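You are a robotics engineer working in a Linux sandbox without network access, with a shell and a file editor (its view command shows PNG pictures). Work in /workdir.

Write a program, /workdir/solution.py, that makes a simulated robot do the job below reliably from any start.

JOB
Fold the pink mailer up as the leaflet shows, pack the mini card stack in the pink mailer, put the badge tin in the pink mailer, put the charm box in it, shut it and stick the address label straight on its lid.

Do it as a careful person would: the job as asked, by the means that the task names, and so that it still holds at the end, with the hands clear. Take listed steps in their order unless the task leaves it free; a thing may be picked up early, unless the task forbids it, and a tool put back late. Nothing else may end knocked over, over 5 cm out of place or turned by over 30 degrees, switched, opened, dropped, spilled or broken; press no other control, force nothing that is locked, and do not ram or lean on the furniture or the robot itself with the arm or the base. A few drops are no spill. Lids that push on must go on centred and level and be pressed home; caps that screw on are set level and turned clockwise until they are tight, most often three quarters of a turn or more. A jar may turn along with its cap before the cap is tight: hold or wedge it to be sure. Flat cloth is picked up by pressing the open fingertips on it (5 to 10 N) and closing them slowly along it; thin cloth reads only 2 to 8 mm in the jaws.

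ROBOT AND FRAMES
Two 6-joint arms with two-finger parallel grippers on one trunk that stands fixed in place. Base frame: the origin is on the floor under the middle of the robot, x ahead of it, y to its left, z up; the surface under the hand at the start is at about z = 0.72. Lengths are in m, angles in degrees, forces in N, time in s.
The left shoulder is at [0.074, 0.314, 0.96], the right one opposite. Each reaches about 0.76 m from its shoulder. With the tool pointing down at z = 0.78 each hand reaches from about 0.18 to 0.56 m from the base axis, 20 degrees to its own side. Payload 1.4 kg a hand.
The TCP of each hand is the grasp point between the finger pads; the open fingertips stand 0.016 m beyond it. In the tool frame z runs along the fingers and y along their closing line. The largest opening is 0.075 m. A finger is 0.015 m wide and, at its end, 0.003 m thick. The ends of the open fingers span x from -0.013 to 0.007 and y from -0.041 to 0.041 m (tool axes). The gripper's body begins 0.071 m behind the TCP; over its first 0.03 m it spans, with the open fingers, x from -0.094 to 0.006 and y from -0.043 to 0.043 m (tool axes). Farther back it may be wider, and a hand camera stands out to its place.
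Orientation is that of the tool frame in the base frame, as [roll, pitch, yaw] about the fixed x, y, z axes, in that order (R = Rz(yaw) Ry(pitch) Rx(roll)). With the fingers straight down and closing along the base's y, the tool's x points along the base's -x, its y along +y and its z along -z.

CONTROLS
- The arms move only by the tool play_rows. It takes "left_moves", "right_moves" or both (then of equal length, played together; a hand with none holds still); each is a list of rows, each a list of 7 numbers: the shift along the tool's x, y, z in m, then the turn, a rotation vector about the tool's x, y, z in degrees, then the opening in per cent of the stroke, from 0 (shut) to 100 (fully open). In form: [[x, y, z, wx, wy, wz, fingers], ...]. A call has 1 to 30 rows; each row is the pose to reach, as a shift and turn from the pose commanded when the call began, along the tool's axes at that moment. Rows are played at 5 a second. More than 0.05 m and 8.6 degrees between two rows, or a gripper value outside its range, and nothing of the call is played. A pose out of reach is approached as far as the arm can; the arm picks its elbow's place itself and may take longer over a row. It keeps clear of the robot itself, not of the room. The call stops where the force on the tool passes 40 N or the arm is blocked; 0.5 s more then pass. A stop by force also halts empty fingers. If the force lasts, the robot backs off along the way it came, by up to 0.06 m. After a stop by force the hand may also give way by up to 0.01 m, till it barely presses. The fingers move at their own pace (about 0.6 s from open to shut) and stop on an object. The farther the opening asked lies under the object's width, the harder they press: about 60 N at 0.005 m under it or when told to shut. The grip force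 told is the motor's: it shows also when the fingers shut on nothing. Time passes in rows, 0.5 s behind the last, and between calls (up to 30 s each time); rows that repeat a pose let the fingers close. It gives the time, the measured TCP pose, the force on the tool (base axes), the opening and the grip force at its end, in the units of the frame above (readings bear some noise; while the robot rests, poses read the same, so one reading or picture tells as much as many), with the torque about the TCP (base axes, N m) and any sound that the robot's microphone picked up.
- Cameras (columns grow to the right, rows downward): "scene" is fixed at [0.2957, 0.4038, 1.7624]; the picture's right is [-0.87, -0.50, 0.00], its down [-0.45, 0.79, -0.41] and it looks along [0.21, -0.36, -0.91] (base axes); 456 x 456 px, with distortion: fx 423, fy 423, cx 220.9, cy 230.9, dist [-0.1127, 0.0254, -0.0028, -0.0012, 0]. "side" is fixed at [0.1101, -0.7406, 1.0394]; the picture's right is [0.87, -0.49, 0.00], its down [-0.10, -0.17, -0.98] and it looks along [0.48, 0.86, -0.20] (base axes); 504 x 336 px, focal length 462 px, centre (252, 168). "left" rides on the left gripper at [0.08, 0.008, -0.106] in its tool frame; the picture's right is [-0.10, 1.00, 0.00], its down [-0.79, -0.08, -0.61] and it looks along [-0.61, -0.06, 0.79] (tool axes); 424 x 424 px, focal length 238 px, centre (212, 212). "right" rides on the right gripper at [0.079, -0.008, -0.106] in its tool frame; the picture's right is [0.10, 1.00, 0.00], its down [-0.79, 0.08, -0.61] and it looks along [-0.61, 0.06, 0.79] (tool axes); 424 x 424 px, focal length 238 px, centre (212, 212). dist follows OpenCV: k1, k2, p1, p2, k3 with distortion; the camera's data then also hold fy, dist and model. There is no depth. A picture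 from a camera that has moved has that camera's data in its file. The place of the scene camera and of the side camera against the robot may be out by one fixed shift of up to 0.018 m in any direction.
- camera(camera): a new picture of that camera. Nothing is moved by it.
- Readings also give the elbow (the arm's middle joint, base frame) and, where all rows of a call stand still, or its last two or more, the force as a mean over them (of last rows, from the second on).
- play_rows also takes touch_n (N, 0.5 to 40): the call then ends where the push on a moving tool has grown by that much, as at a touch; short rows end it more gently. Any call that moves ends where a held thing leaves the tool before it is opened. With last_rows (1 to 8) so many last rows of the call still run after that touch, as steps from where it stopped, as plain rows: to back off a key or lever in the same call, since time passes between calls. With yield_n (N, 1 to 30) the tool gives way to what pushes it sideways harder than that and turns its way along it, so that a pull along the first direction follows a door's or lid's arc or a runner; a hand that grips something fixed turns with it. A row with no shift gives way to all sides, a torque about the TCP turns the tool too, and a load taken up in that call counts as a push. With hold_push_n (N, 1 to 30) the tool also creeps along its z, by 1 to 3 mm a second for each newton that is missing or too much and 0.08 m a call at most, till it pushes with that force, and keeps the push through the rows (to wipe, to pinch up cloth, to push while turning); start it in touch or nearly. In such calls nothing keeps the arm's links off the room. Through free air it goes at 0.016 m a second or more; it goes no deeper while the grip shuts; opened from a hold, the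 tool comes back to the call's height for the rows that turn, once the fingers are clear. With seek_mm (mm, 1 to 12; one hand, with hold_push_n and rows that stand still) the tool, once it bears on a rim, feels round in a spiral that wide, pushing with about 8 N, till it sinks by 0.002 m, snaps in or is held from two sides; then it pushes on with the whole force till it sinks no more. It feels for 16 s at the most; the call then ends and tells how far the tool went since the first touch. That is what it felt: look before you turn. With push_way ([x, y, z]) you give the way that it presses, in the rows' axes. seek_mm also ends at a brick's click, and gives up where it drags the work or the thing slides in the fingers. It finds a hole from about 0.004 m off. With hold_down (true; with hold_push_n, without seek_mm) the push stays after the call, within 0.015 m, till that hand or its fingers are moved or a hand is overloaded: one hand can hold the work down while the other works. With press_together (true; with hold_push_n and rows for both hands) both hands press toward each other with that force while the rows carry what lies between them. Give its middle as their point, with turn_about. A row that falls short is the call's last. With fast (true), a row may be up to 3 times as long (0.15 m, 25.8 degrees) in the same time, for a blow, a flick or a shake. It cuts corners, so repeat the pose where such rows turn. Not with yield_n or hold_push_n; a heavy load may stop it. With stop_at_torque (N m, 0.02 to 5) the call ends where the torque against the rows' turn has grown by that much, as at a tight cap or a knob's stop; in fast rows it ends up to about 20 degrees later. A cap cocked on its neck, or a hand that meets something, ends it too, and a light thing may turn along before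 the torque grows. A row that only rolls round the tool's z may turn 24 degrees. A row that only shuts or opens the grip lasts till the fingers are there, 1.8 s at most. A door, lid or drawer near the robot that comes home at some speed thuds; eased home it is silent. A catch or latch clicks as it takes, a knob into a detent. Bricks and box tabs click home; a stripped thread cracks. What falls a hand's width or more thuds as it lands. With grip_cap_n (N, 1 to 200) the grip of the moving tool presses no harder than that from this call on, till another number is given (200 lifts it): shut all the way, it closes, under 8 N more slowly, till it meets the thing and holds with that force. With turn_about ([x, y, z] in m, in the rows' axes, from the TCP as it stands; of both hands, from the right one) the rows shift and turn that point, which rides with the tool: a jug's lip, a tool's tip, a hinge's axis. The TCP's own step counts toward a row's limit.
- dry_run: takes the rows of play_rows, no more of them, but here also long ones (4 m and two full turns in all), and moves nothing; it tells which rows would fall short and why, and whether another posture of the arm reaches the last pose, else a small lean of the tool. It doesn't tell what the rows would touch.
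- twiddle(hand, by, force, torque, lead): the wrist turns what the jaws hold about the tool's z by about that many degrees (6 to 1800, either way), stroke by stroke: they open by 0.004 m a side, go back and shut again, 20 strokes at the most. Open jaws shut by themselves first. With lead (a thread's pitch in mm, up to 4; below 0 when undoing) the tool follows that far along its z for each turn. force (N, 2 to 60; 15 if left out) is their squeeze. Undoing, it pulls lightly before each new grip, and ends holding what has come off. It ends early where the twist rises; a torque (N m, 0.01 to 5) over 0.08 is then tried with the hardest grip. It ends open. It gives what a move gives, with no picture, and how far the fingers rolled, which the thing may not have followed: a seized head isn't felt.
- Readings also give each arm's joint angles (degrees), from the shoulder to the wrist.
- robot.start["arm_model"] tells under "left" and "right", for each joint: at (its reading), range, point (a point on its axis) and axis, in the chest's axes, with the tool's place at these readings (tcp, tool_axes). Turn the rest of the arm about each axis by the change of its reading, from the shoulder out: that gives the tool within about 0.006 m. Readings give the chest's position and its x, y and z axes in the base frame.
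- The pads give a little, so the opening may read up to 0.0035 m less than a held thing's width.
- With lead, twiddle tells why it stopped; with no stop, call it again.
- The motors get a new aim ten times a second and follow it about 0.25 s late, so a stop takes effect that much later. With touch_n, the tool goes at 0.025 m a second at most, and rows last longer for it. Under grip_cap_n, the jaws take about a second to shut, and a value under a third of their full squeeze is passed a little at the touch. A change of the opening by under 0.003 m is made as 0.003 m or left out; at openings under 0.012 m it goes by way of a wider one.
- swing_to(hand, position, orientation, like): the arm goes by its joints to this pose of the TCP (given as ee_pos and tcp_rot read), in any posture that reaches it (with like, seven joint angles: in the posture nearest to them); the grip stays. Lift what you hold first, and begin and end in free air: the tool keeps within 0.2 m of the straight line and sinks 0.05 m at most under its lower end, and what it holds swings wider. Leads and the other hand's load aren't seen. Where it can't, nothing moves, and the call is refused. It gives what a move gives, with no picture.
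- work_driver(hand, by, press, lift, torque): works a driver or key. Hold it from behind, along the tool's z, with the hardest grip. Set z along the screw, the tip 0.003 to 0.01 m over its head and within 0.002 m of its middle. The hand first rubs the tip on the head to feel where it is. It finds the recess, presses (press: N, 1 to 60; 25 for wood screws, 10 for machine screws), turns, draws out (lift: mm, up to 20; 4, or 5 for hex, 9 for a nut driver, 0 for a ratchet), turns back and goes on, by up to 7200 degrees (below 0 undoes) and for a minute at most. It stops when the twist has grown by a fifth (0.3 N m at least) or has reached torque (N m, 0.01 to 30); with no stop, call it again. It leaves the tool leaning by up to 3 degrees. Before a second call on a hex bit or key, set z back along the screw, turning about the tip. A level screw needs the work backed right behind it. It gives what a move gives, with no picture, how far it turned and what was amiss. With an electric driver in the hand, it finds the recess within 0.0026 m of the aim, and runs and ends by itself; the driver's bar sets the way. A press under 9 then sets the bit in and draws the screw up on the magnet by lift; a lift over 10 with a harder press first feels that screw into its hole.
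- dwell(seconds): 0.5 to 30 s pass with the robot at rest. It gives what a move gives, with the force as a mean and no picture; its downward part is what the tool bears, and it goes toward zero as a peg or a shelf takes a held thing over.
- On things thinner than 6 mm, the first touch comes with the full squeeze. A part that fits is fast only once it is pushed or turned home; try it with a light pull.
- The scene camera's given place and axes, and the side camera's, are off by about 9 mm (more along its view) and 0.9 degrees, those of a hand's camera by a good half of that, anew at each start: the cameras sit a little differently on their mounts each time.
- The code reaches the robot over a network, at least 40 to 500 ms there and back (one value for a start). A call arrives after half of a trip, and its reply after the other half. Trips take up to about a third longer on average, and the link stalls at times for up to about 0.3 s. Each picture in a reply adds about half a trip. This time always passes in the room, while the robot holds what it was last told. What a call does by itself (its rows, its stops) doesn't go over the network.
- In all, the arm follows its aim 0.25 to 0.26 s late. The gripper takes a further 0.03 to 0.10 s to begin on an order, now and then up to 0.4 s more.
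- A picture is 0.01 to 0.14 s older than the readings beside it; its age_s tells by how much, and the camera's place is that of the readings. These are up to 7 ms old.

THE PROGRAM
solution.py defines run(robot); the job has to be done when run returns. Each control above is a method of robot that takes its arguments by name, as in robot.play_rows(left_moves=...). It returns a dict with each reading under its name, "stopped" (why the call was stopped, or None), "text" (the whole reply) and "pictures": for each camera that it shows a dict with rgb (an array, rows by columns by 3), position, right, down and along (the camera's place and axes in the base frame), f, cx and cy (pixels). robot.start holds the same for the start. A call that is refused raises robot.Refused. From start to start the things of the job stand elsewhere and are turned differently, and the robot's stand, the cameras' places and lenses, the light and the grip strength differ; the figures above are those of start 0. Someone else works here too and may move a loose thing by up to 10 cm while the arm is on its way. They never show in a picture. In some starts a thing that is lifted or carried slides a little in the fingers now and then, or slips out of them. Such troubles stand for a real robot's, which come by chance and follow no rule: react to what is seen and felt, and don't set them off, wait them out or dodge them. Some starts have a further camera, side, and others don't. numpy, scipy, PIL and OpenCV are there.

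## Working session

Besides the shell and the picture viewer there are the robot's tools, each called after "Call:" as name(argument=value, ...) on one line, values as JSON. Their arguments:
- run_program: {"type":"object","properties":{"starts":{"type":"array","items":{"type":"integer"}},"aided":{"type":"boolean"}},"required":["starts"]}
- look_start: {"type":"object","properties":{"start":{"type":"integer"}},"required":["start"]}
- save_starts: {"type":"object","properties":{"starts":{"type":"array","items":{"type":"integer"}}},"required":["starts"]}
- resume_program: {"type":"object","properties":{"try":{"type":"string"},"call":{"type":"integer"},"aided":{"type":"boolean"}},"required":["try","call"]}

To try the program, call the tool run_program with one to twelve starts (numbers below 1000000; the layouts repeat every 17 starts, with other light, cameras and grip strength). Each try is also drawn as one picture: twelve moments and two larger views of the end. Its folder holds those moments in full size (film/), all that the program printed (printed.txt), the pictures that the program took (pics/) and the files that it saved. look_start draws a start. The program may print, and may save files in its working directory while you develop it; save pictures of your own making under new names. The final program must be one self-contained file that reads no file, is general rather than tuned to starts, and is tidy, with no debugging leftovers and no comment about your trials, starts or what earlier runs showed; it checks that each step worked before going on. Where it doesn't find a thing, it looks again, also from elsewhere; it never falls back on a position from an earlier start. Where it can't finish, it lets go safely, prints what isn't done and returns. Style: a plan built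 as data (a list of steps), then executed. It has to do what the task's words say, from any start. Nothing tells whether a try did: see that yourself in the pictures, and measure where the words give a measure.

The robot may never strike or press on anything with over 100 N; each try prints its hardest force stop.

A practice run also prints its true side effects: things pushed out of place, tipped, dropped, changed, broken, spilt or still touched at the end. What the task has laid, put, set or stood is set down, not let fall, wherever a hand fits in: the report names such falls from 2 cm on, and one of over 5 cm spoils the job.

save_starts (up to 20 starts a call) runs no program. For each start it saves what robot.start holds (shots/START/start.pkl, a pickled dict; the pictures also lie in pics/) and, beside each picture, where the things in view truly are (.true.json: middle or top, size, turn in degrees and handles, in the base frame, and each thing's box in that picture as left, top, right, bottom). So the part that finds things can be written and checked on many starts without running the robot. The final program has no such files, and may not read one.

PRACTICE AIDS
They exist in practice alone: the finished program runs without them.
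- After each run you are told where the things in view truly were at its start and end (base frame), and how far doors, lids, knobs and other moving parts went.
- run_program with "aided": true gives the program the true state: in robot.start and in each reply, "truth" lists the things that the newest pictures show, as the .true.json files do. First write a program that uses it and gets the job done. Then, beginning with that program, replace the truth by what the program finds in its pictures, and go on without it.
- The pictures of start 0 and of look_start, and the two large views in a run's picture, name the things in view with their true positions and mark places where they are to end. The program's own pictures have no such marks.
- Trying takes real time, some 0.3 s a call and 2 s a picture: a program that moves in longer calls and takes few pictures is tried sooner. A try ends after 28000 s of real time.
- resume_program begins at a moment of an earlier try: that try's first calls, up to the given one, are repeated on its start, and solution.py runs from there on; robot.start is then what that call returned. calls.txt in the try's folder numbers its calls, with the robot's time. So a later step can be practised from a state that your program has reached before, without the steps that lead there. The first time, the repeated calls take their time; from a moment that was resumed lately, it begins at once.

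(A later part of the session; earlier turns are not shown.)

Call:
run_program(starts=[22,24,26,29,49,42,47,37,50,55,102,45], aided=true)

```text
start 22: the program ran to its end; ended at 1418 s after 640 calls; force stops 1, the hardest at 40 N; side effects: none; picture: runs/052_start22/film.png
truly, at the start (base frame, m): pink mailer middle [0.438, -0.15, 0.721], turned -55.0 degrees; mini card stack middle [0.465, 0.209, 0.734], turned 89.0 degrees; pink mailer inside top [0.441, -0.148, 0.723], turned -55.0 degrees; badge tin middle [0.557, 0.221, 0.734], turned 75.0 degrees; charm box middle [0.644, 0.182, 0.734], turned 80.0 degrees; address label middle [0.469, -0.506, 0.795], turned -93.0 degrees; pink mailer left front ear middle [0.31, -0.108, 0.721], turned to -0.0 degrees (shut 90.0, open 0.0); pink mailer front wall middle [0.37, -0.197, 0.721], turned to 0.0 degrees (shut 90.0, open 0.0); pink mailer left outer wall middle [0.37, -0.051, 0.721], turned to -0.0 degrees (shut 90.0, open 0.0); pink mailer left wall top middle [0.35, -0.022, 0.721], turned to -0.0 degrees (shut 90.0, open 0.0); pink mailer left inner wall middle [0.331, 0.006, 0.721], turned to -0.0 degrees (shut 90.0, open 0.0); pink mailer right front ear middle [0.432, -0.285, 0.721], turned to -0.0 degrees (shut 90.0, open 0.0); pink mailer left back ear middle [0.444, -0.015, 0.721], turned to 0.0 degrees (shut 90.0, open 0.0); pink mailer back wall middle [0.506, -0.103, 0.721], turned to -0.0 degrees (shut 90.0, open 0.0); pink mailer right outer wall middle [0.506, -0.249, 0.721], turned to -0.0 degrees (shut 90.0, open 0.0); pink mailer right wall top middle [0.526, -0.277, 0.721], turned to -0.0 degrees (shut 90.0, open 0.0)
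truly, at the end (base frame, m): pink mailer middle [0.386, -0.059, 0.721], turned -77.0 degrees; mini card stack middle [0.393, -0.066, 0.731], turned 103.0 degrees; pink mailer inside top [0.39, -0.058, 0.723], turned -77.0 degrees; badge tin middle [0.391, -0.059, 0.747], turned 4.0 degrees; charm box middle [0.391, -0.066, 0.763], turned 15.0 degrees; address label middle [0.391, -0.077, 0.784], turned -77.0 degrees; label feeder middle [0.513, -0.509, 0.757], turned -93.0 degrees; pink mailer right wall top middle [0.405, -0.142, 0.784], turned to 93.9 degrees (shut 90.0, open 0.0); pink mailer right front ear middle [0.376, -0.149, 0.752], turned to 89.4 degrees (shut 90.0, open 0.0); pink mailer right outer wall middle [0.406, -0.146, 0.753], turned to 89.6 degrees (shut 90.0, open 0.0); pink mailer right inner wall middle [0.404, -0.139, 0.753], turned to 85.4 degrees (shut 90.0, open 0.0)
truly, parts that move: pink mailer left front ear turns from 90 (shut) to 0 (open) degrees: -0 at the start, -7.3 to 150.2 on the way, 89.4 at the end; pink mailer front wall turns from 90 (shut) to 0 (open) degrees: 0 at the start, 0 to 138.5 on the way, 89.2 at the end; pink mailer left outer wall turns from 90 (shut) to 0 (open) degrees: -0 at the start, -0 to 90.6 on the way, 89.6 at the end; pink mailer left wall top turns from 90 (shut) to 0 (open) degrees: -0 at the start, -0.2 to 99.1 on the way, 84.8 at the end; pink mailer left inner wall turns from 90 (shut) to 0 (open) degrees: -0 at the start, -0.1 to 121.3 on the way, 94.4 at the end; pink mailer right front ear turns from 90 (shut) to 0 (open) degrees: -0 at the start, -7.3 to 148.5 on the way, 89.4 at the end; pink mailer left back ear turns from 90 (shut) to 0 (open) degrees: 0 at the start, -23.1 to 153.3 on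 the way, 89.5 at the end; pink mailer back wall turns from 90 (shut) to 0 (open) degrees: -0 at the start, -0.1 to 144.7 on the way, 91.2 at the end
Trouble as I tried to press the label on: a move ended early (stopped in row 18 (left hand): the force on the tool passed its limit at 40 N (the readings are from after the stop); the commanded pose is now the measured one)

start 24: the program ran to its end; ended at 1577 s after 703 calls; force stops 0; side effects: none; picture: runs/052_start24/film.png
truly, at the start (base frame, m): pink mailer middle [0.278, -0.12, 0.721], turned -68.0 degrees; mini card stack middle [0.409, 0.217, 0.734], turned -80.0 degrees; pink mailer inside top [0.281, -0.118, 0.723], turned -68.0 degrees; badge tin middle [0.322, 0.187, 0.734], turned -94.0 degrees; charm box middle [0.229, 0.207, 0.734], turned -89.0 degrees; address label middle [0.348, -0.449, 0.795], turned -116.0 degrees; pink mailer right back ear middle [0.394, -0.188, 0.721], turned to 0.0 degrees (shut 90.0, open 0.0); pink mailer right wall top middle [0.336, -0.263, 0.721], turned to -0.0 degrees (shut 90.0, open 0.0); pink mailer right outer wall middle [0.323, -0.231, 0.721], turned to -0.0 degrees (shut 90.0, open 0.0); pink mailer left back ear middle [0.312, 0.011, 0.721], turned to 0.0 degrees (shut 90.0, open 0.0); pink mailer right inner wall middle [0.349, -0.294, 0.721], turned to -0.0 degrees (shut 90.0, open 0.0); pink mailer left lid wing middle [0.392, 0.035, 0.721], turned to 0.0 degrees (shut 90.0, open 0.0); pink mailer right lid wing middle [0.468, -0.15, 0.721], turned to 0.0 degrees (shut 90.0, open 0.0); gift project board middle [0.319, 0.217, 0.723], turned -84.0 degrees; pink mailer left inner wall middle [0.206, 0.055, 0.721], turned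 to -0.0 degrees (shut 90.0, open 0.0); pink mailer left wall top middle [0.219, 0.024, 0.721], turned to -0.0 degrees (shut 90.0, open 0.0)
truly, at the end (base frame, m): pink mailer middle [0.396, -0.027, 0.721], turned -93.0 degrees; mini card stack middle [0.407, -0.024, 0.731], turned -93.0 degrees; pink mailer inside top [0.4, -0.027, 0.723], turned -93.0 degrees; badge tin middle [0.402, -0.036, 0.747], turned 168.0 degrees; charm box middle [0.4, -0.032, 0.763], turned -89.0 degrees; address label middle [0.348, -0.449, 0.795], turned -116.0 degrees; label feeder middle [0.387, -0.469, 0.757], turned -116.0 degrees; gift project board middle [0.319, 0.217, 0.723], turned -84.0 degrees
truly, parts that move: pink mailer right back ear turns from 90 (shut) to 0 (open) degrees: 0 at the start, -27.9 to 152.9 on the way, 89.5 at the end; pink mailer right wall top turns from 90 (shut) to 0 (open) degrees: -0 at the start, -0 to 99.5 on the way, 91.7 at the end; pink mailer right outer wall turns from 90 (shut) to 0 (open) degrees: -0 at the start, -0 to 90.4 on the way, 89.6 at the end; pink mailer left back ear turns from 90 (shut) to 0 (open) degrees: 0 at the start, -27.9 to 156.4 on the way, 89.5 at the end; pink mailer right inner wall turns from 90 (shut) to 0 (open) degrees: -0 at the start, -0.1 to 112.1 on the way, 87.6 at the end; pink mailer left lid wing turns from 90 (shut) to 0 (open) degrees: 0 at the start, -26.6 to 172 on the way, 102.8 at the end; pink mailer right lid wing turns from 90 (shut) to 0 (open) degrees: 0 at the start, 0 to 170.5 on the way, 101.9 at the end; pink mailer left inner wall turns from 90 (shut) to 0 (open) degrees: -0 at the start, -0.4 to 111.2 on the way, 91.1 at the end
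Trouble as I tried to shut the lid: it has not come out as it should
Trouble as I tried to lay the label on the lid: the arms cannot get at the work
Trouble as I tried to lay the label on the lid: the arms cannot get at the work
Trouble as I tried to lay the label on the lid: the arms cannot get at the work
Trouble as I tried to lay the label on the lid: the arms cannot get at the work
Trouble as I tried to press the label on: the label is not seen straight on the lid
Trouble as I tried to press the label on: the label is not seen straight on the lid
Trouble as I tried to press the label on: the label is not seen straight on the lid
Trouble as I tried to press the label on: the label is not seen straight on the lid

start 26: the program ran to its end; ended at 1596 s after 624 calls; force stops 0; side effects: none; picture: runs/052_start26/film.png
truly, at the start (base frame, m): pink mailer middle [0.256, -0.159, 0.721], turned -72.0 degrees; mini card stack middle [0.37, 0.265, 0.734], turned 76.0 degrees; pink mailer inside top [0.26, -0.158, 0.723], turned -72.0 degrees; badge tin middle [0.462, 0.256, 0.734], turned 62.0 degrees; charm box middle [0.538, 0.199, 0.734], turned 67.0 degrees; address label middle [0.37, -0.524, 0.795], turned -60.0 degrees; pink mailer back wall middle [0.335, -0.133, 0.721], turned to -0.0 degrees (shut 90.0, open 0.0); pink mailer right back ear middle [0.367, -0.236, 0.721], turned to 0.0 degrees (shut 90.0, open 0.0); pink mailer left back ear middle [0.3, -0.031, 0.721], turned to 0.0 degrees (shut 90.0, open 0.0); pink mailer lid middle [0.412, -0.108, 0.721], turned to -0.0 degrees (shut 90.0, open 0.0); pink mailer right outer wall middle [0.293, -0.273, 0.721], turned to -0.0 degrees (shut 90.0, open 0.0); pink mailer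 front wall middle [0.177, -0.184, 0.721], turned to 0.0 degrees (shut 90.0, open 0.0); pink mailer left outer wall middle [0.219, -0.045, 0.721], turned to -0.0 degrees (shut 90.0, open 0.0); pink mailer right lid wing middle [0.443, -0.203, 0.721], turned to 0.0 degrees (shut 90.0, open 0.0); pink mailer left lid wing middle [0.381, -0.013, 0.721], turned to 0.0 degrees (shut 90.0, open 0.0); pink mailer right wall top middle [0.304, -0.306, 0.721], turned to -0.0 degrees (shut 90.0, open 0.0)
truly, at the end (base frame, m): pink mailer middle [0.407, -0.043, 0.721], turned -79.0 degrees; mini card stack middle [0.414, -0.045, 0.731], turned 101.0 degrees; pink mailer inside top [0.411, -0.042, 0.723], turned -79.0 degrees; badge tin middle [0.413, -0.043, 0.747], turned 1.0 degrees; charm box middle [0.414, -0.046, 0.763], turned -80.0 degrees; address label middle [0.411, -0.063, 0.784], turned -80.0 degrees; label feeder middle [0.408, -0.502, 0.757], turned -60.0 degrees; gift project board middle [0.453, 0.228, 0.723], turned 72.0 degrees
truly, parts that move: pink mailer back wall turns from 90 (shut) to 0 (open) degrees: -0 at the start, -0.1 to 146.3 on the way, 91.2 at the end; pink mailer right back ear turns from 90 (shut) to 0 (open) degrees: 0 at the start, -27.4 to 155.6 on the way, 89.5 at the end; pink mailer left back ear turns from 90 (shut) to 0 (open) degrees: 0 at the start, -27.4 to 152.4 on the way, 89.5 at the end; pink mailer lid turns from 90 (shut) to 0 (open) degrees: -0 at the start, -13.7 to 91.5 on the way, 91.5 at the end; pink mailer right outer wall turns from 90 (shut) to 0 (open) degrees: -0 at the start, -0 to 90.4 on the way, 89.6 at the end; pink mailer front wall turns from 90 (shut) to 0 (open) degrees: 0 at the start, 0 to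 138.7 on the way, 89.3 at the end; pink mailer left outer wall turns from 90 (shut) to 0 (open) degrees: -0 at the start, -0 to 90.5 on the way, 89.6 at the end; pink mailer right lid wing turns from 90 (shut) to 0 (open) degrees: 0 at the start, 0 to 171.8 on the way, 102.2 at the end

start 29: the program ran to its end; ended at 1951 s after 769 calls; force stops 2, the hardest at 40 N; side effects: none; picture: runs/052_start29/film.png
truly, at the start (base frame, m): pink mailer middle [0.273, -0.032, 0.721], turned -65.0 degrees; mini card stack middle [0.356, 0.334, 0.734], turned 82.0 degrees; pink mailer inside top [0.277, -0.03, 0.723], turned -65.0 degrees; badge tin middle [0.448, 0.336, 0.734], turned 68.0 degrees; charm box middle [0.531, 0.288, 0.734], turned 73.0 degrees; address label middle [0.387, -0.345, 0.795], turned -98.0 degrees; pink mailer right back ear middle [0.392, -0.095, 0.721], turned to 0.0 degrees (shut 90.0, open 0.0); pink mailer right outer wall middle [0.323, -0.141, 0.721], turned to -0.0 degrees (shut 90.0, open 0.0); pink mailer back wall middle [0.349, 0.003, 0.721], turned to -0.0 degrees (shut 90.0, open 0.0); pink mailer right wall top middle [0.338, -0.172, 0.721], turned to -0.0 degrees (shut 90.0, open 0.0); pink mailer right front ear middle [0.244, -0.163, 0.721], turned to -0.0 degrees (shut 90.0, open 0.0); pink mailer right inner wall middle [0.352, -0.203, 0.721], turned to -0.0 degrees (shut 90.0, open 0.0); pink mailer front wall middle [0.198, -0.066, 0.721], turned to 0.0 degrees (shut 90.0, open 0.0); pink mailer right lid wing middle [0.464, -0.054, 0.721], turned to 0.0 degrees (shut 90.0, open 0.0); pink mailer lid middle [0.423, 0.037, 0.721], turned to -0.0 degrees (shut 90.0, open 0.0); pink mailer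 left lid wing middle [0.381, 0.128, 0.721], turned to 0.0 degrees (shut 90.0, open 0.0)
truly, at the end (base frame, m): pink mailer middle [0.438, -0.054, 0.721], turned -168.0 degrees; mini card stack middle [0.356, 0.334, 0.734], turned 82.0 degrees; pink mailer inside top [0.439, -0.058, 0.723], turned -168.0 degrees; badge tin middle [0.448, 0.336, 0.734], turned 69.0 degrees; charm box middle [0.547, 0.205, 0.734], turned 142.0 degrees; address label middle [0.387, -0.345, 0.795], turned -98.0 degrees; pink mailer right front ear middle [0.352, -0.044, 0.751], turned to 96.9 degrees (shut 90.0, open 0.0); pink mailer right lid wing middle [0.352, -0.128, 0.834], turned to -1.0 degrees (shut 90.0, open 0.0); pink mailer front wall middle [0.428, -0.005, 0.753], turned to 91.1 degrees (shut 90.0, open 0.0); pink mailer lid middle [0.449, -0.107, 0.834], turned to 0.1 degrees (shut 90.0, open 0.0); pink mailer tuck flap middle [0.45, -0.108, 0.912], turned to 0.2 degrees (shut 90.0, open 0.0); pink mailer right back ear middle [0.362, -0.101, 0.752], turned to 90.6 degrees (shut 90.0, open 0.0); pink mailer right outer wall middle [0.324, -0.079, 0.735], turned to 25.9 degrees (shut 90.0, open 0.0); pink mailer right wall top middle [0.293, -0.085, 0.751], turned to 1.1 degrees (shut 90.0, open 0.0); pink mailer right inner wall middle [0.264, -0.091, 0.767], turned to 1.1 degrees (shut 90.0, open 0.0); pink mailer back wall middle [0.449, -0.105, 0.753], turned to 88.9 degrees (shut 90.0, open 0.0)
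truly, parts that move: pink mailer right back ear turns from 90 (shut) to 0 (open) degrees: 0 at the start, -23.7 to 153.9 on the way, 90.6 at the end; pink mailer right outer wall turns from 90 (shut) to 0 (open) degrees: -0 at the start, -0 to 25.9 on the way, 25.9 at the end; pink mailer back wall turns from 90 (shut) to 0 (open) degrees: -0 at the start, -0.1 to 145 on the way, 88.9 at the end; pink mailer right wall top turns from 90 (shut) to 0 (open) degrees: -0 at the start, -0 to 1.2 on the way, 1.1 at the end; pink mailer right front ear turns from 90 (shut) to 0 (open) degrees: -0 at the start, -3.5 to 164.2 on the way, 96.9 at the end; pink mailer right inner wall turns from 90 (shut) to 0 (open) degrees: -0 at the start, -0.1 to 1.1 on the way, 1.1 at the end; pink mailer front wall turns from 90 (shut) to 0 (open) degrees: 0 at the start, 0 to 136.4 on the way, 91.1 at the end; pink mailer right lid wing turns from 90 (shut) to 0 (open) degrees: 0 at the start, -2.9 to 0.2 on the way, -1 at the end
e as I tried to raise the right outer wall: the mailer is not made out
Trouble as I tried to raise the right outer wall: the mailer is not made out
Trouble as I tried to raise the right outer wall: the mailer is not made out
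Trouble as I tried to raise the right outer wall: the mailer is not made out
Trouble as I tried to roll the right inner wall in: the arms cannot get at the work
Trouble as I tried to raise the right outer wall: the mailer is not made out
Trouble as I tried to raise the right outer wall: the mailer is not made out
Trouble as I tried to raise the right outer wall: the mailer is not made out
Trouble as I tried to raise the right outer wall: the mailer is not made out
Trouble as I tried to roll the right inner wall in: the arms cannot get at the work
Trouble as I tried to raise the right outer wall: the mailer is not made out
Trouble as I tried to raise the right outer wall: the mailer is not made out
Trouble as I tried to raise the right outer wall: the mailer is not made out
Trouble as I tried to raise the right outer wall: the mailer is not made out
Trouble as I tried to roll the right inner wall in: the arms cannot get at the work
Trouble as I tried to raise the right outer wall: the mailer is not made out
Trouble as I tried to raise the right outer wall: the mailer is not made out
Trouble as I tried to raise the right outer wall: the mailer is not made out
Trouble as I tried to raise the right outer wall: the mailer is not made out
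Trouble as I tried to roll the right inner wall in: the arms cannot get at the work
Trouble as I tried to raise the right outer wall: the mailer is not made out
Trouble as I tried to raise the right outer wall: the mailer is not made out
Trouble as I tried to raise the right outer wall: the mailer is not made out
Trouble as I tried to raise the right outer wall: the mailer is not made out
Trouble as I tried to roll the right inner wall in: the arms cannot get at the work
Trouble as I tried to raise the right outer wall: the mailer is not made out
Trouble as I tried to raise the right outer wall: the mailer is not made out
Trouble as I tried to raise the right outer wall: the mailer is not made out
Trouble as I tried to raise the right outer wall: the mailer is not made out
Trouble as I tried to roll the right inner wall in: the arms cannot get at the work
Trouble as I tried to raise the right outer wall: the mailer is not made out
Trouble as I tried to raise the right outer wall: the mailer is not made out

start 49: the program ran to its end; ended at 1725 s after 730 calls; force stops 0; side effects: none; picture: runs/052_start49/film.png
truly, at the start (base frame, m): pink mailer middle [0.407, -0.016, 0.721], turned -105.0 degrees; mini card stack middle [0.286, 0.364, 0.734], turned 99.0 degrees; pink mailer inside top [0.411, -0.017, 0.723], turned -105.0 degrees; badge tin middle [0.373, 0.392, 0.734], turned 85.0 degrees; charm box middle [0.466, 0.37, 0.734], turned 90.0 degrees; address label middle [0.425, -0.42, 0.795], turned -100.0 degrees; pink mailer right front ear middle [0.3, -0.099, 0.721], turned to -0.0 degrees (shut 90.0, open 0.0); pink mailer front wall middle [0.327, 0.005, 0.721], turned to 0.0 degrees (shut 90.0, open 0.0); pink mailer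 right outer wall middle [0.376, -0.132, 0.721], turned to -0.0 degrees (shut 90.0, open 0.0); pink mailer right wall top middle [0.367, -0.166, 0.721], turned to -0.0 degrees (shut 90.0, open 0.0); pink mailer right inner wall middle [0.358, -0.199, 0.721], turned to -0.0 degrees (shut 90.0, open 0.0); pink mailer left front ear middle [0.356, 0.109, 0.721], turned to -0.0 degrees (shut 90.0, open 0.0); pink mailer right back ear middle [0.458, -0.141, 0.721], turned to 0.0 degrees (shut 90.0, open 0.0); pink mailer back wall middle [0.487, -0.038, 0.721], turned to -0.0 degrees (shut 90.0, open 0.0); pink mailer left outer wall middle [0.438, 0.1, 0.721], turned to -0.0 degrees (shut 90.0, open 0.0); pink mailer left wall top middle [0.447, 0.133, 0.721], turned to -0.0 degrees (shut 90.0, open 0.0)
truly, at the end (base frame, m): pink mailer middle [0.379, -0.051, 0.721], turned -94.0 degrees; mini card stack middle [0.389, -0.056, 0.731], turned 87.0 degrees; pink mailer inside top [0.383, -0.051, 0.723], turned -94.0 degrees; badge tin middle [0.387, -0.062, 0.747], turned -13.0 degrees; charm box middle [0.382, -0.054, 0.763], turned -93.0 degrees; address label middle [0.378, -0.069, 0.784], turned -95.0 degrees; gift project board middle [0.376, 0.362, 0.723], turned 95.0 degrees; label feeder middle [0.468, -0.428, 0.757], turned -100.0 degrees; pink mailer right wall top middle [0.374, -0.136, 0.784], turned to 91.6 degrees (shut 90.0, open 0.0); pink mailer right front ear middle [0.345, -0.134, 0.752], turned to 89.4 degrees (shut 90.0, open 0.0); pink mailer right outer wall middle [0.374, -0.139, 0.753], turned to 89.6 degrees (shut 90.0, open 0.0)
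truly, parts that move: pink mailer right front ear turns from 90 (shut) to 0 (open) degrees: -0 at the start, -5.3 to 151.7 on the way, 89.4 at the end; pink mailer front wall turns from 90 (shut) to 0 (open) degrees: 0 at the start, 0 to 137.5 on the way, 89.2 at the end; pink mailer right outer wall turns from 90 (shut) to 0 (open) degrees: -0 at the start, -0 to 90.5 on the way, 89.6 at the end; pink mailer right wall top turns from 90 (shut) to 0 (open) degrees: -0 at the start, -0 to 99.6 on the way, 91.6 at the end; pink mailer right inner wall turns from 90 (shut) to 0 (open) degrees: -0 at the start, -0.1 to 98.5 on the way, 87.8 at the end; pink mailer left front ear turns from 90 (shut) to 0 (open) degrees: -0 at the start, -5.3 to 156 on the way, 89.4 at the end; pink mailer right back ear turns from 90 (shut) to 0 (open) degrees: 0 at the start, -27.4 to 153.3 on the way, 89.5 at the end; pink mailer back wall turns from 90 (shut) to 0 (open) degrees: -0 at the start, -0.2 to 146.2 on the way, 91.2 at the end
Trouble as I tried to crease the front wall: it has not come out as it should
Trouble as I tried to crease the front wall: it has not come out as it should
Trouble as I tried to crease the front wall: it has not come out as it should
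Trouble as I tried to fold the left front ear in: it has not come out as it should
Trouble as I tried to roll the left inner wall in: the left hand cannot reach along its way
Trouble as I tried to roll the left inner wall in: the arms cannot get at the work

start 42: the program ran to its end; ended at 1736 s after 734 calls; force stops 0; side effects: none; picture: runs/052_start42/film.png
truly, at the start (base frame, m): pink mailer middle [0.42, -0.17, 0.721], turned -105.0 degrees; mini card stack middle [0.36, 0.145, 0.734], turned 112.0 degrees; pink mailer inside top [0.423, -0.171, 0.723], turned -105.0 degrees; badge tin middle [0.44, 0.191, 0.734], turned 98.0 degrees; charm box middle [0.534, 0.19, 0.734], turned 103.0 degrees; address label middle [0.456, -0.515, 0.795], turned -55.0 degrees; pink mailer front wall middle [0.34, -0.148, 0.721], turned to 0.0 degrees (shut 90.0, open 0.0); pink mailer right front ear middle [0.313, -0.253, 0.721], turned to -0.0 degrees (shut 90.0, open 0.0); pink mailer right outer wall middle [0.389, -0.286, 0.721], turned to -0.0 degrees (shut 90.0, open 0.0); pink mailer right wall top middle [0.38, -0.319, 0.721], turned to -0.0 degrees (shut 90.0, open 0.0); pink mailer left front ear middle [0.368, -0.045, 0.721], turned to -0.0 degrees (shut 90.0, open 0.0); pink mailer right inner wall middle [0.371, -0.352, 0.721], turned to -0.0 degrees (shut 90.0, open 0.0); pink mailer left outer wall middle [0.45, -0.054, 0.721], turned to -0.0 degrees (shut 90.0, open 0.0); pink mailer right back ear middle [0.471, -0.295, 0.721], turned to 0.0 degrees (shut 90.0, open 0.0); pink mailer back wall middle [0.5, -0.191, 0.721], turned to -0.0 degrees (shut 90.0, open 0.0); pink mailer left wall top middle [0.459, -0.02, 0.721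], turned to -0.0 degrees (shut 90.0, open 0.0)
truly, at the end (base frame, m): pink mailer middle [0.403, -0.081, 0.721], turned -94.0 degrees; mini card stack middle [0.409, -0.088, 0.731], turned 87.0 degrees; pink mailer inside top [0.407, -0.081, 0.723], turned -94.0 degrees; badge tin middle [0.409, -0.081, 0.747], turned -20.0 degrees; charm box middle [0.41, -0.088, 0.763], turned 87.0 degrees; address label middle [0.456, -0.515, 0.795], turned -55.0 degrees; pink mailer tuck flap middle [0.458, -0.085, 0.912], turned to 0.0 degrees (shut 90.0, open 0.0); pink mailer right lid wing middle [0.429, -0.155, 0.835], turned to 103.1 degrees (shut 90.0, open 0.0); pink mailer lid middle [0.456, -0.085, 0.834], turned to -1.0 degrees (shut 90.0, open 0.0); pink mailer left lid wing middle [0.439, -0.011, 0.835], turned to 101.3 degrees (shut 90.0, open 0.0); pink mailer right wall top middle [0.397, -0.166, 0.784], turned to 94.2 degrees (shut 90.0, open 0.0); pink mailer front wall middle [0.352, -0.077, 0.753], turned to 90.1 degrees (shut 90.0, open 0.0); pink mailer left wall top middle [0.409, 0.004, 0.784], turned to 90.9 degrees (shut 90.0, open 0.0); pink mailer right inner wall middle [0.398, -0.162, 0.753], turned to 85.1 degrees (shut 90.0, open 0.0); pink mailer right front ear middle [0.369, -0.164, 0.752], turned to 89.5 degrees (shut 90.0, open 0.0); pink mailer right outer wall middle [0.397, -0.169, 0.753], turned to 89.6 degrees (shut 90.0, open 0.0)
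truly, parts that move: pink mailer front wall turns from 90 (shut) to 0 (open) degrees: 0 at the start, 0 to 136.3 on the way, 90.1 at the end; pink mailer right front ear turns from 90 (shut) to 0 (open) degrees: -0 at the start, -3.4 to 150.7 on the way, 89.5 at the end; pink mailer right outer wall turns from 90 (shut) to 0 (open) degrees: -0 at the start, -0 to 90.4 on the way, 89.6 at the end; pink mailer right wall top turns from 90 (shut) to 0 (open) degrees: -0 at the start, -0 to 99.4 on the way, 94.2 at the end; pink mailer left front ear turns from 90 (shut) to 0 (open) degrees: -0 at the start, -3.4 to 152.8 on the way, 89.4 at the end; pink mailer right inner wall turns from 90 (shut) to 0 (open) degrees: -0 at the start, -0 to 111.3 on the way, 85.1 at the end; pink mailer left outer wall turns from 90 (shut) to 0 (open) degrees: -0 at the start, -0 to 90.7 on the way, 89.6 at the end; pink mailer right back ear turns from 90 (shut) to 0 (open) degrees: 0 at the start, -26 to 149.3 on the way, 89.4 at the end
Trouble as I tried to crease the front wall: it has not come out as it should
Trouble as I tried to crease the front wall: it has not come out as it should
Trouble as I tried to crease the front wall: it has not come out as it should
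Trouble as I tried to roll the left inner wall in: a move ended early (stopped in row 7 (left hand): the arm was blocked; the commanded pose is now the measured one)
Trouble as I tried to roll the left inner wall in: it has not come out as it should

start 47: the program ran to its end; ended at 1650 s after 735 calls; force stops 0; side effects: none; picture: runs/052_start47/film.png
truly, at the start (base frame, m): pink mailer middle [0.333, -0.207, 0.721], turned -116.0 degrees; mini card stack middle [0.4, 0.168, 0.734], turned 100.0 degrees; pink mailer inside top [0.337, -0.208, 0.723], turned -116.0 degrees; badge tin middle [0.488, 0.197, 0.734], turned 86.0 degrees; charm box middle [0.58, 0.176, 0.734], turned 91.0 degrees; address label middle [0.439, -0.551, 0.795], turned -80.0 degrees; pink mailer right outer wall middle [0.28, -0.314, 0.721], turned to -0.0 degrees (shut 90.0, open 0.0); pink mailer back wall middle [0.408, -0.244, 0.721], turned to -0.0 degrees (shut 90.0, open 0.0); pink mailer front wall middle [0.259, -0.17, 0.721], turned to 0.0 degrees (shut 90.0, open 0.0); pink mailer right back ear middle [0.358, -0.339, 0.721], turned to 0.0 degrees (shut 90.0, open 0.0); pink mailer right front ear middle [0.212, -0.267, 0.721], turned to -0.0 degrees (shut 90.0, open 0.0); pink mailer right wall top middle [0.264, -0.345, 0.721], turned to -0.0 degrees (shut 90.0, open 0.0); pink mailer right inner wall middle [0.249, -0.376, 0.721], turned to -0.0 degrees (shut 90.0, open 0.0); pink mailer left outer wall middle [0.387, -0.099, 0.721], turned to -0.0 degrees (shut 90.0, open 0.0); pink mailer lid middle [0.481, -0.28, 0.721], turned to -0.0 degrees (shut 90.0, open 0.0); pink mailer left back ear middle [0.454, -0.147, 0.721], turned to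 0.0 degrees (shut 90.0, open 0.0)
truly, at the end (base frame, m): pink mailer middle [0.408, -0.05, 0.721], turned -82.0 degrees; mini card stack middle [0.423, -0.057, 0.731], turned 97.0 degrees; pink mailer inside top [0.412, -0.05, 0.723], turned -82.0 degrees; badge tin middle [0.429, -0.053, 0.747], turned 3.0 degrees; charm box middle [0.432, -0.057, 0.763], turned 101.0 degrees; address label middle [0.408, -0.068, 0.784], turned -81.0 degrees; label feeder middle [0.482, -0.543, 0.757], turned -80.0 degrees; pink mailer right wall top middle [0.42, -0.134, 0.784], turned to 93.5 degrees (shut 90.0, open 0.0); pink mailer right front ear middle [0.391, -0.138, 0.752], turned to 89.4 degrees (shut 90.0, open 0.0)
truly, parts that move: pink mailer right outer wall turns from 90 (shut) to 0 (open) degrees: -0 at the start, -0 to 90.4 on the way, 89.6 at the end; pink mailer back wall turns from 90 (shut) to 0 (open) degrees: -0 at the start, -0.1 to 145.4 on the way, 91.2 at the end; pink mailer front wall turns from 90 (shut) to 0 (open) degrees: 0 at the start, 0 to 138.3 on the way, 89.3 at the end; pink mailer right back ear turns from 90 (shut) to 0 (open) degrees: 0 at the start, -24.9 to 151.5 on the way, 89.5 at the end; pink mailer right front ear turns from 90 (shut) to 0 (open) degrees: -0 at the start, -7.1 to 150.3 on the way, 89.4 at the end; pink mailer right wall top turns from 90 (shut) to 0 (open) degrees: -0 at the start, -0.1 to 99.8 on the way, 93.5 at the end; pink mailer right inner wall turns from 90 (shut) to 0 (open) degrees: -0 at the start, -0 to 111.3 on the way, 85.8 at the end; pink mailer left outer wall turns from 90 (shut) to 0 (open) degrees: -0 at the start, -0.3 to 90.4 on the way, 89.6 at the end
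Trouble as I tried to shut the lid: the mailer is not made out
Trouble as I tried to shut the lid: the right hand cannot reach along its way

start 37: the program ran to its end; ended at 1546 s after 650 calls; force stops 0; side effects: none; picture: runs/052_start37/film.png
truly, at the start (base frame, m): pink mailer middle [0.27, -0.141, 0.721], turned -62.0 degrees; mini card stack middle [0.441, 0.16, 0.734], turned -99.0 degrees; pink mailer inside top [0.273, -0.139, 0.723], turned -62.0 degrees; badge tin middle [0.349, 0.16, 0.734], turned -113.0 degrees; charm box middle [0.268, 0.209, 0.734], turned -108.0 degrees; address label middle [0.382, -0.495, 0.795], turned -72.0 degrees; pink mailer right back ear middle [0.392, -0.197, 0.721], turned to 0.0 degrees (shut 90.0, open 0.0); pink mailer left back ear middle [0.291, -0.008, 0.721], turned to 0.0 degrees (shut 90.0, open 0.0); pink mailer right outer wall middle [0.326, -0.247, 0.721], turned to -0.0 degrees (shut 90.0, open 0.0); pink mailer back wall middle [0.343, -0.102, 0.721], turned to -0.0 degrees (shut 90.0, open 0.0); pink mailer left wall top middle [0.197, -0.004, 0.721], turned to -0.0 degrees (shut 90.0, open 0.0); pink mailer left inner wall middle [0.181, 0.026, 0.721], turned to -0.0 degrees (shut 90.0, open 0.0); pink mailer right wall top middle [0.343, -0.277, 0.721], turned to -0.0 degrees (shut 90.0, open 0.0); pink mailer left lid wing middle [0.367, 0.025, 0.721], turned to 0.0 degrees (shut 90.0, open 0.0); pink mailer left outer wall middle [0.213, -0.035, 0.721], turned to -0.0 degrees (shut 90.0, open 0.0); pink mailer right lid wing middle [0.462, -0.152, 0.721], turned to 0.0 degrees (shut 90.0, open 0.0)
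truly, at the end (base frame, m): pink mailer middle [0.398, -0.076, 0.721], turned -96.0 degrees; mini card stack middle [0.409, -0.072, 0.731], turned -96.0 degrees; pink mailer inside top [0.402, -0.076, 0.723], turned -96.0 degrees; badge tin middle [0.408, -0.086, 0.747], turned 165.0 degrees; charm box middle [0.402, -0.079, 0.763], turned -96.0 degrees; address label middle [0.397, -0.094, 0.784], turned -98.0 degrees; label feeder middle [0.424, -0.481, 0.757], turned -72.0 degrees; gift project board middle [0.356, 0.19, 0.723], turned -103.0 degrees; pink mailer right wall top middle [0.39, -0.16, 0.784], turned to 93.0 degrees (shut 90.0, open 0.0); pink mailer right front ear middle [0.361, -0.157, 0.752], turned to 89.4 degrees (shut 90.0, open 0.0); pink mailer right outer wall middle [0.389, -0.164, 0.753], turned to 89.6 degrees (shut 90.0, open 0.0); pink mailer right inner wall middle [0.39, -0.157, 0.753], turned to 86.3 degrees (shut 90.0, open 0.0); pink mailer right back ear middle [0.418, -0.163, 0.751], turned to 89.5 degrees (shut 90.0, open 0.0); pink mailer right lid wing middle [0.393, -0.147, 0.76], turned to 102.5 degrees (shut 90.0, open 0.0)
truly, parts that move: pink mailer right back ear turns from 90 (shut) to 0 (open) degrees: 0 at the start, -26.8 to 158.3 on the way, 89.5 at the end; pink mailer left back ear turns from 90 (shut) to 0 (open) degrees: 0 at the start, -26.8 to 150.9 on the way, 89.5 at the end; pink mailer right outer wall turns from 90 (shut) to 0 (open) degrees: -0 at the start, -0 to 90.5 on the way, 89.6 at the end; pink mailer back wall turns from 90 (shut) to 0 (open) degrees: -0 at the start, -0.1 to 146.1 on the way, 91.2 at the end; pink mailer left wall top turns from 90 (shut) to 0 (open) degrees: -0 at the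 start, -0.3 to 99.4 on the way, 88 at the end; pink mailer left inner wall turns from 90 (shut) to 0 (open) degrees: -0 at the start, -0.3 to 111.7 on the way, 91.3 at the end; pink mailer right wall top turns from 90 (shut) to 0 (open) degrees: -0 at the start, -0 to 99.3 on the way, 93 at the end; pink mailer left lid wing turns from 90 (shut) to 0 (open) degrees: 0 at the start, -27.6 to 172 on the way, 102.6 at the end
Trouble as I tried to fold the left front ear in: it has not come out as it should

start 50: the program ran to its end; ended at 1568 s after 679 calls; force stops 1, the hardest at 40 N; side effects: none; picture: runs/052_start50/film.png
truly, at the start (base frame, m): pink mailer middle [0.285, -0.21, 0.721], turned -79.0 degrees; mini card stack middle [0.438, 0.1, 0.734], turned -175.0 degrees; pink mailer inside top [0.289, -0.21, 0.723], turned -79.0 degrees; badge tin middle [0.416, 0.19, 0.734], turned 171.0 degrees; charm box middle [0.445, 0.28, 0.734], turned 176.0 degrees; address label middle [0.376, -0.505, 0.795], turned -78.0 degrees; pink mailer back wall middle [0.367, -0.195, 0.721], turned to -0.0 degrees (shut 90.0, open 0.0); pink mailer right back ear middle [0.385, -0.301, 0.721], turned to 0.0 degrees (shut 90.0, open 0.0); pink mailer right outer wall middle [0.307, -0.328, 0.721], turned to -0.0 degrees (shut 90.0, open 0.0); pink mailer front wall middle [0.204, -0.226, 0.721], turned to 0.0 degrees (shut 90.0, open 0.0); pink mailer lid middle [0.447, -0.18, 0.721], turned to -0.0 degrees (shut 90.0, open 0.0); pink mailer right wall top middle [0.314, -0.363, 0.721], turned to -0.0 degrees (shut 90.0, open 0.0); pink mailer left back ear middle [0.345, -0.09, 0.721], turned to 0.0 degrees (shut 90.0, open 0.0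); pink mailer right front ear middle [0.225, -0.331, 0.721], turned to -0.0 degrees (shut 90.0, open 0.0); pink mailer left outer wall middle [0.263, -0.093, 0.721], turned to -0.0 degrees (shut 90.0, open 0.0); pink mailer right lid wing middle [0.465, -0.278, 0.721], turned to 0.0 degrees (shut 90.0, open 0.0)
truly, at the end (base frame, m): pink mailer middle [0.404, -0.056, 0.721], turned -98.0 degrees; mini card stack middle [0.416, -0.052, 0.731], turned 83.0 degrees; pink mailer inside top [0.407, -0.057, 0.723], turned -98.0 degrees; badge tin middle [0.416, -0.06, 0.747], turned -168.0 degrees; charm box middle [0.407, -0.059, 0.763], turned 85.0 degrees; address label middle [0.404, -0.074, 0.784], turned -96.0 degrees; label feeder middle [0.419, -0.496, 0.757], turned -78.0 degrees; gift project board middle [0.455, 0.211, 0.723], turned 178.0 degrees; pink mailer right wall top middle [0.392, -0.141, 0.784], turned to 92.5 degrees (shut 90.0, open 0.0); pink mailer right front ear middle [0.363, -0.137, 0.752], turned to 89.5 degrees (shut 90.0, open 0.0); pink mailer right outer wall middle [0.392, -0.144, 0.753], turned to 89.6 degrees (shut 90.0, open 0.0)
truly, parts that move: pink mailer back wall turns from 90 (shut) to 0 (open) degrees: -0 at the start, -0.1 to 144.8 on the way, 91.1 at the end; pink mailer right back ear turns from 90 (shut) to 0 (open) degrees: 0 at the start, -23.3 to 155.5 on the way, 89.5 at the end; pink mailer right outer wall turns from 90 (shut) to 0 (open) degrees: -0 at the start, -0 to 90.5 on the way, 89.6 at the end; pink mailer front wall turns from 90 (shut) to 0 (open) degrees: 0 at the start, 0 to 138.4 on the way, 89.2 at the end; pink mailer lid turns from 90 (shut) to 0 (open) degrees: -0 at the start, -14.4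 to 91.5 on the way, 91.5 at the end; pink mailer right wall top turns from 90 (shut) to 0 (open) degrees: -0 at the start, -0 to 99.4 on the way, 92.5 at the end; pink mailer left back ear turns from 90 (shut) to 0 (open) degrees: 0 at the start, -23.3 to 151.3 on the way, 89.5 at the end; pink mailer right front ear turns from 90 (shut) to 0 (open) degrees: -0 at the start, -7.2 to 158.3 on the way, 89.5 at the end
Trouble as I tried to fold the left front ear in: the arms cannot get at the work
Trouble as I tried to press the label on: a move ended early (stopped in row 29 (left hand): the force on the tool passed its limit at 40 N (the readings are from after the stop); the commanded pose is now the measured one)

start 55: the program ran to its end; ended at 1726 s after 662 calls; force stops 3, the hardest at 40 N; side effects: none; picture: runs/052_start55/film.png
truly, at the start (base frame, m): pink mailer middle [0.464, -0.037, 0.721], turned -104.0 degrees; mini card stack middle [0.553, 0.348, 0.734], turned -85.0 degrees; pink mailer inside top [0.468, -0.038, 0.723], turned -104.0 degrees; badge tin middle [0.464, 0.327, 0.734], turned -99.0 degrees; charm box middle [0.373, 0.355, 0.734], turned -94.0 degrees; address label middle [0.507, -0.438, 0.795], turned -90.0 degrees; label feeder middle [0.551, -0.438, 0.757], turned -90.0 degrees; gift project board middle [0.463, 0.357, 0.723], turned -89.0 degrees; pink mailer left front ear middle [0.412, 0.087, 0.721], turned to -0.0 degrees (shut 90.0, open 0.0); pink mailer left inner wall middle [0.511, 0.146, 0.721], turned to -0.0 degrees (shut 90.0, open 0.0); pink mailer left wall top middle [0.502, 0.113, 0.721], turned to -0.0 degrees (shut 90.0, open 0.0); pink mailer left outer wall middle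 [0.494, 0.079, 0.721], turned to -0.0 degrees (shut 90.0, open 0.0); pink mailer right inner wall middle [0.418, -0.22, 0.721], turned to -0.0 degrees (shut 90.0, open 0.0); pink mailer front wall middle [0.384, -0.017, 0.721], turned to 0.0 degrees (shut 90.0, open 0.0); pink mailer right wall top middle [0.426, -0.187, 0.721], turned to -0.0 degrees (shut 90.0, open 0.0); pink mailer left back ear middle [0.57, 0.047, 0.721], turned to 0.0 degrees (shut 90.0, open 0.0)
truly, at the end (base frame, m): pink mailer middle [0.397, -0.041, 0.721], turned -82.0 degrees; mini card stack middle [0.4, -0.034, 0.731], turned -83.0 degrees; pink mailer inside top [0.401, -0.04, 0.723], turned -82.0 degrees; badge tin middle [0.399, -0.04, 0.747], turned 178.0 degrees; charm box middle [0.399, -0.045, 0.763], turned 98.0 degrees; address label middle [0.398, -0.059, 0.784], turned -83.0 degrees; gift project board middle [0.463, 0.357, 0.723], turned -89.0 degrees; label feeder middle [0.551, -0.438, 0.757], turned -90.0 degrees
truly, parts that move: pink mailer left front ear turns from 90 (shut) to 0 (open) degrees: -0 at the start, -7.5 to 156 on the way, 89.5 at the end; pink mailer left inner wall turns from 90 (shut) to 0 (open) degrees: -0 at the start, -0.1 to 120.6 on the way, 91.1 at the end; pink mailer left wall top turns from 90 (shut) to 0 (open) degrees: -0 at the start, -0 to 98.6 on the way, 88.2 at the end; pink mailer left outer wall turns from 90 (shut) to 0 (open) degrees: -0 at the start, -0 to 90.6 on the way, 89.6 at the end; pink mailer right inner wall turns from 90 (shut) to 0 (open) degrees: -0 at the start, -0.1 to 119.6 on the way, 87.1 at the end; pink mailer front wall turns from 90 (shut) to 0 (open) degrees: 0 at the start, 0 to 138.5 on the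 way, 89.2 at the end; pink mailer right wall top turns from 90 (shut) to 0 (open) degrees: -0 at the start, -0.1 to 99.6 on the way, 92.2 at the end; pink mailer left back ear turns from 90 (shut) to 0 (open) degrees: 0 at the start, -27.1 to 151.6 on the way, 89.5 at the end
Trouble as I tried to press the label on: a move ended early (stopped in row 29 (left hand): the force on the tool passed its limit at 40 N (the readings are from after the stop); the commanded pose is now the measured one)
Trouble as I tried to press the label on: a move ended early (stopped in row 16 (left hand): the force on the tool passed its limit at 40 N (the readings are from after the stop); the commanded pose is now the measured one)
Trouble as I tried to press the label on: a move ended early (stopped in row 12 (left hand): the force on the tool passed its limit at 40 N (the readings are from after the stop); the commanded pose is now the measured one)

start 102: the program ran to its end; ended at 666 s after 289 calls; force stops 0; side effects: none; picture: runs/052_start102/film.png
truly, at the start (base frame, m): pink mailer middle [0.454, 0.009, 0.721], turned -91.0 degrees; mini card stack middle [0.682, 0.254, 0.734], turned -122.0 degrees; pink mailer inside top [0.458, 0.009, 0.723], turned -91.0 degrees; badge tin middle [0.597, 0.292, 0.734], turned -136.0 degrees; charm box middle [0.543, 0.369, 0.734], turned -131.0 degrees; address label middle [0.491, -0.324, 0.795], turned -122.0 degrees; label feeder middle [0.528, -0.347, 0.757], turned -122.0 degrees; pink mailer right inner wall middle [0.453, -0.18, 0.721], turned to -0.0 degrees (shut 90.0, open 0.0); pink mailer right wall top middle [0.453, -0.146, 0.721], turned to -0.0 degrees (shut 90.0, open 0.0);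 pink mailer right front ear middle [0.372, -0.098, 0.721], turned to -0.0 degrees (shut 90.0, open 0.0); pink mailer right outer wall middle [0.453, -0.111, 0.721], turned to -0.0 degrees (shut 90.0, open 0.0)
truly, at the end (base frame, m): pink mailer middle [0.436, 0.024, 0.721], turned -39.0 degrees; mini card stack middle [0.682, 0.254, 0.734], turned -122.0 degrees; pink mailer inside top [0.438, 0.027, 0.723], turned -39.0 degrees; badge tin middle [0.597, 0.292, 0.734], turned -136.0 degrees; charm box middle [0.543, 0.369, 0.734], turned -131.0 degrees; address label middle [0.491, -0.324, 0.795], turned -122.0 degrees; label feeder middle [0.528, -0.347, 0.757], turned -122.0 degrees; pink mailer left lid wing middle [0.402, 0.141, 0.833], turned to -3.2 degrees (shut 90.0, open 0.0); pink mailer left inner wall middle [0.289, 0.142, 0.722], turned to -0.1 degrees (shut 90.0, open 0.0); pink mailer left back ear middle [0.391, 0.138, 0.75], turned to -13.4 degrees (shut 90.0, open 0.0)
truly, parts that move: pink mailer right inner wall turns from 90 (shut) to 0 (open) degrees: -0 at the start, -0 to -0 on the way, 0 at the end; pink mailer right wall top turns from 90 (shut) to 0 (open) degrees: -0 at the start, -0 to 1.3 on the way, 0.4 at the end; pink mailer right front ear turns from 90 (shut) to 0 (open) degrees: -0 at the start, -0 to 1.4 on the way, 1.2 at the end; pink mailer right outer wall turns from 90 (shut) to 0 (open) degrees: -0 at the start, -0 to 2.8 on the way, 0 at the end; pink mailer left inner wall turns from 90 (shut) to 0 (open) degrees: -0 at the start, -0.1 to -0 on the way, -0.1 at the end; pink mailer front wall turns from 90 (shut) to 0 (open) degrees: 0 at the start, 0 to 105.7 on the way, 61.5 at the end; pink mailer left front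 ear turns from 90 (shut) to 0 (open) degrees: -0 at the start, -0 to 0.2 on the way, 0.1 at the end; pink mailer left outer wall turns from 90 (shut) to 0 (open) degrees: -0 at the start, -0 to 0.6 on the way, 0.3 at the end
Trouble as I tried to crease the front wall: it has not come out as it should
Trouble as I tried to crease the front wall: it has not come out as it should
Trouble as I tried to crease the front wall: it has not come out as it should
Trouble as I tried to crease the front wall: it has not come out as it should

start 45: the program ran to its end; ended at 1550 s after 656 calls; force stops 0; side effects: none; picture: runs/052_start45/film.png
truly, at the start (base frame, m): pink mailer middle [0.309, -0.099, 0.721], turned -96.0 degrees; mini card stack middle [0.588, 0.169, 0.734], turned -105.0 degrees; pink mailer inside top [0.313, -0.099, 0.723], turned -96.0 degrees; badge tin middle [0.497, 0.179, 0.734], turned -119.0 degrees; charm box middle [0.421, 0.236, 0.734], turned -114.0 degrees; address label middle [0.422, -0.469, 0.795], turned -90.0 degrees; pink mailer right back ear middle [0.379, -0.214, 0.721], turned to 0.0 degrees (shut 90.0, open 0.0); pink mailer right outer wall middle [0.297, -0.218, 0.721], turned to -0.0 degrees (shut 90.0, open 0.0); pink mailer right wall top middle [0.294, -0.253, 0.721], turned to -0.0 degrees (shut 90.0, open 0.0); pink mailer back wall middle [0.392, -0.107, 0.721], turned to -0.0 degrees (shut 90.0, open 0.0); pink mailer right inner wall middle [0.29, -0.287, 0.721], turned to -0.0 degrees (shut 90.0, open 0.0); pink mailer right lid wing middle [0.463, -0.214, 0.721], turned to 0.0 degrees (shut 90.0, open 0.0); pink mailer right front ear middle [0.217, -0.198, 0.721], turned to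 -0.0 degrees (shut 90.0, open 0.0); pink mailer lid middle [0.472, -0.115, 0.721], turned to -0.0 degrees (shut 90.0, open 0.0); pink mailer front wall middle [0.226, -0.091, 0.721], turned to 0.0 degrees (shut 90.0, open 0.0); pink mailer left back ear middle [0.4, 0.0, 0.721], turned to 0.0 degrees (shut 90.0, open 0.0)
truly, at the end (base frame, m): pink mailer middle [0.4, -0.07, 0.721], turned -91.0 degrees; mini card stack middle [0.409, -0.076, 0.731], turned -91.0 degrees; pink mailer inside top [0.404, -0.07, 0.723], turned -91.0 degrees; badge tin middle [0.407, -0.072, 0.747], turned 169.0 degrees; charm box middle [0.404, -0.072, 0.763], turned 89.0 degrees; address label middle [0.402, -0.09, 0.784], turned -93.0 degrees; label feeder middle [0.466, -0.469, 0.757], turned -90.0 degrees; pink mailer right wall top middle [0.399, -0.155, 0.784], turned to 93.4 degrees (shut 90.0, open 0.0); pink mailer right front ear middle [0.37, -0.154, 0.752], turned to 89.5 degrees (shut 90.0, open 0.0); pink mailer right outer wall middle [0.399, -0.158, 0.753], turned to 89.6 degrees (shut 90.0, open 0.0); pink mailer right inner wall middle [0.399, -0.151, 0.753], turned to 85.9 degrees (shut 90.0, open 0.0); pink mailer right lid wing middle [0.401, -0.142, 0.76], turned to 102.8 degrees (shut 90.0, open 0.0); pink mailer right back ear middle [0.427, -0.155, 0.751], turned to 89.5 degrees (shut 90.0, open 0.0)
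truly, parts that move: pink mailer right back ear turns from 90 (shut) to 0 (open) degrees: 0 at the start, -23.1 to 151.7 on the way, 89.5 at the end; pink mailer right outer wall turns from 90 (shut) to 0 (open) degrees: -0 at the start, -0 to 90.4 on the way, 89.6 at the end; pink mailer right wall top turns from 90 (shut) to 0 (open) degrees: -0 at the start, -0 to 99.5 on the way, 93.4 at the end; pink mailer back wall turns from 90 (shut) to 0 (open) degrees: -0 at the start, -0.1 to 144.7 on the way, 91.2 at the end; pink mailer right inner wall turns from 90 (shut) to 0 (open) degrees: -0 at the start, -0.1 to 111.3 on the way, 85.9 at the end; pink mailer right lid wing turns from 90 (shut) to 0 (open) degrees: 0 at the start, 0 to 172 on the way, 102.8 at the end; pink mailer right front ear turns from 90 (shut) to 0 (open) degrees: -0 at the start, -8.1 to 154.4 on the way, 89.5 at the end; pink mailer lid turns from 90 (shut) to 0 (open) degrees: -0 at the start, -12.1 to 91.5 on the way, 91.5 at the end
```

```bash
cd /workdir; tail -8 runs/052_start42/out.txt | cut -c1-200; for s in 22 24 26 29 49 42 47 37 50 55 102 45; do echo "== $s $(grep -c WRONG runs/052_start$s/out.txt) $(grep '>>' runs/052_start$s/out.txt | tail -1)"; awk '/^>>/{s=$0; sub(/>> /,"",s); sub(/ \[.*/,"",s); gsub(/the /,"",s)} /WRONG/{t=$0; sub(/ *WRONG /,"",t); gsub(/[ \x27]+/," ",t); if(n++<7) printf "[%s %s] ", s, t} END{print ""}' runs/052_start$s/out.txt; done
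```

```text
  File "solution.py", line 2442, in execute
    perform(cell, step)
    ~~~~~~~^^^^^^^^^^^^
  File "solution.py", line 2607, in perform
    if time.time()-T0>LIMIT*60: raise TimeoutError('time')
                                ^^^^^^^^^^^^^^^^^^^^^^^^^^
TimeoutError: time

== 22 2 >> press the label on [59 min, cpu 151 s]
[fold left wing in { llw : (94, 102.8)}] [fold right wing in { llw : (94, 102.8)}] 
== 24 21 >> press the label on [61 min, cpu 170 s]
[raise front wall { bw : (88, 79.7)}] [shut lid { l : (67, 91.5), tf : (101, 88.1)}] [shut lid { l : (80, 91.5), tf : (100, 88.1)}] [lay label on lid { l : (77, 91.5), tf : (101, 88.1)}] [lay label on lid { l : (71, 91.5), tf : (101, 88.1)}] [lay label on lid { l : (72, 91.5), tf : (102, 88.1)}] [lay label on lid { l : (69, 91.5), tf : (102, 88.1)}] 
== 26 1 >> press the label on [63 min, cpu 130 s]
[shut lid [ 2.2 -3.4 -7.2 -0.4 0.9 -0.2]] 
== 29 0 >> raise the right outer wall [72 min, cpu 394 s]

== 49 9 >> press the label on [73 min, cpu 189 s]
[roll left inner wall in { rfe : (90, 81.5)}] [roll left inner wall in { rfe : (90, 81.1)}] [roll left inner wall in { low : (50, 39.3), rfe : (90, 81.1)}] [roll left inner wall in [-7.1 0.4 2.3 0. 0.8 0.1]] [roll left inner wall in { rfe : (90, 81.1)}] [roll left inner wall in { rfe : (84, 73.4)}] [roll left inner wall in { rfe : (84, 72.5)}] 
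== 42 9 >> crease the tuck flap [75 min, cpu 207 s]
[roll left inner wall in { fw : (89, 80.9)}] [roll left inner wall in { rfe : (89, 108.7)}] [roll left inner wall in { rfe : (89, 109.4)}] [roll left inner wall in { fw : (93, 81.3)}] [roll left inner wall in { fw : (93, 81.3), lwt : (10, 40.1), liw : (44, 11.4)}] [roll left inner wall in { lwt : (10, 40.1), liw : (44, 11.3)}] [roll left inner wall in { lfe : (92, 82.5), liw : (87, 38.1)}] 
== 47 12 >> press the label on [67 min, cpu 213 s]
[fold right wing in [-7.7 -0.9 0.8 -0.7 1. 1.3]] [shut lid [-9.9 7.2 2. 0.4 2.3 0.1]] [shut lid { tf : (80, 51.8), rlw : (103, 83.5)}] [shut lid { rlw : (101, 83.5)}] [shut lid { rlw : (101, 83.6)}] [shut lid { rlw : (101, 83.6)}] [shut lid [ 2.1 -0.4 10.3 -0.7 2.7 1.1]] 
== 37 4 >> press the label on [65 min, cpu 135 s]
[fold left wing in { llw : (91, 102.9)}] [fold right wing in { llw : (91, 102.9)}] [fold right wing in { llw : (91, 102.9)}] [fold right wing in { llw : (91, 102.9)}] 
== 50 1 >> press the label on [64 min, cpu 145 s]
[fold right back ear in [-1.1 8.1 -1.7 -0.3 -0.7 -0.2]] 
== 55 5 >> press the label on [68 min, cpu 160 s]
[fold right wing in { rlw : (119, 103.2)}] [crease tuck flap { rlw : (119, 103.2)}] [crease tuck flap { rlw : (119, 102.6)}] [shut lid { rlw : (119, 102.6)}] [shut lid { rlw : (119, 102.6)}] 
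== 102 0 >> crease the front wall [22 min, cpu 63 s]

== 45 15 >> press the label on [64 min, cpu 111 s]
[raise front wall { rbe : (0, -10.6)}] [raise front wall { rbe : (0, -10.6)}] [raise front wall { rbe : (0, -10.6)}] [raise front wall { rbe : (0, -10.6)}] [raise front wall { rbe : (0, -10.6)}] [raise front wall { rbe : (0, -10.6)}] [crease front wall { rbe : (0, -10.5)}] 
```

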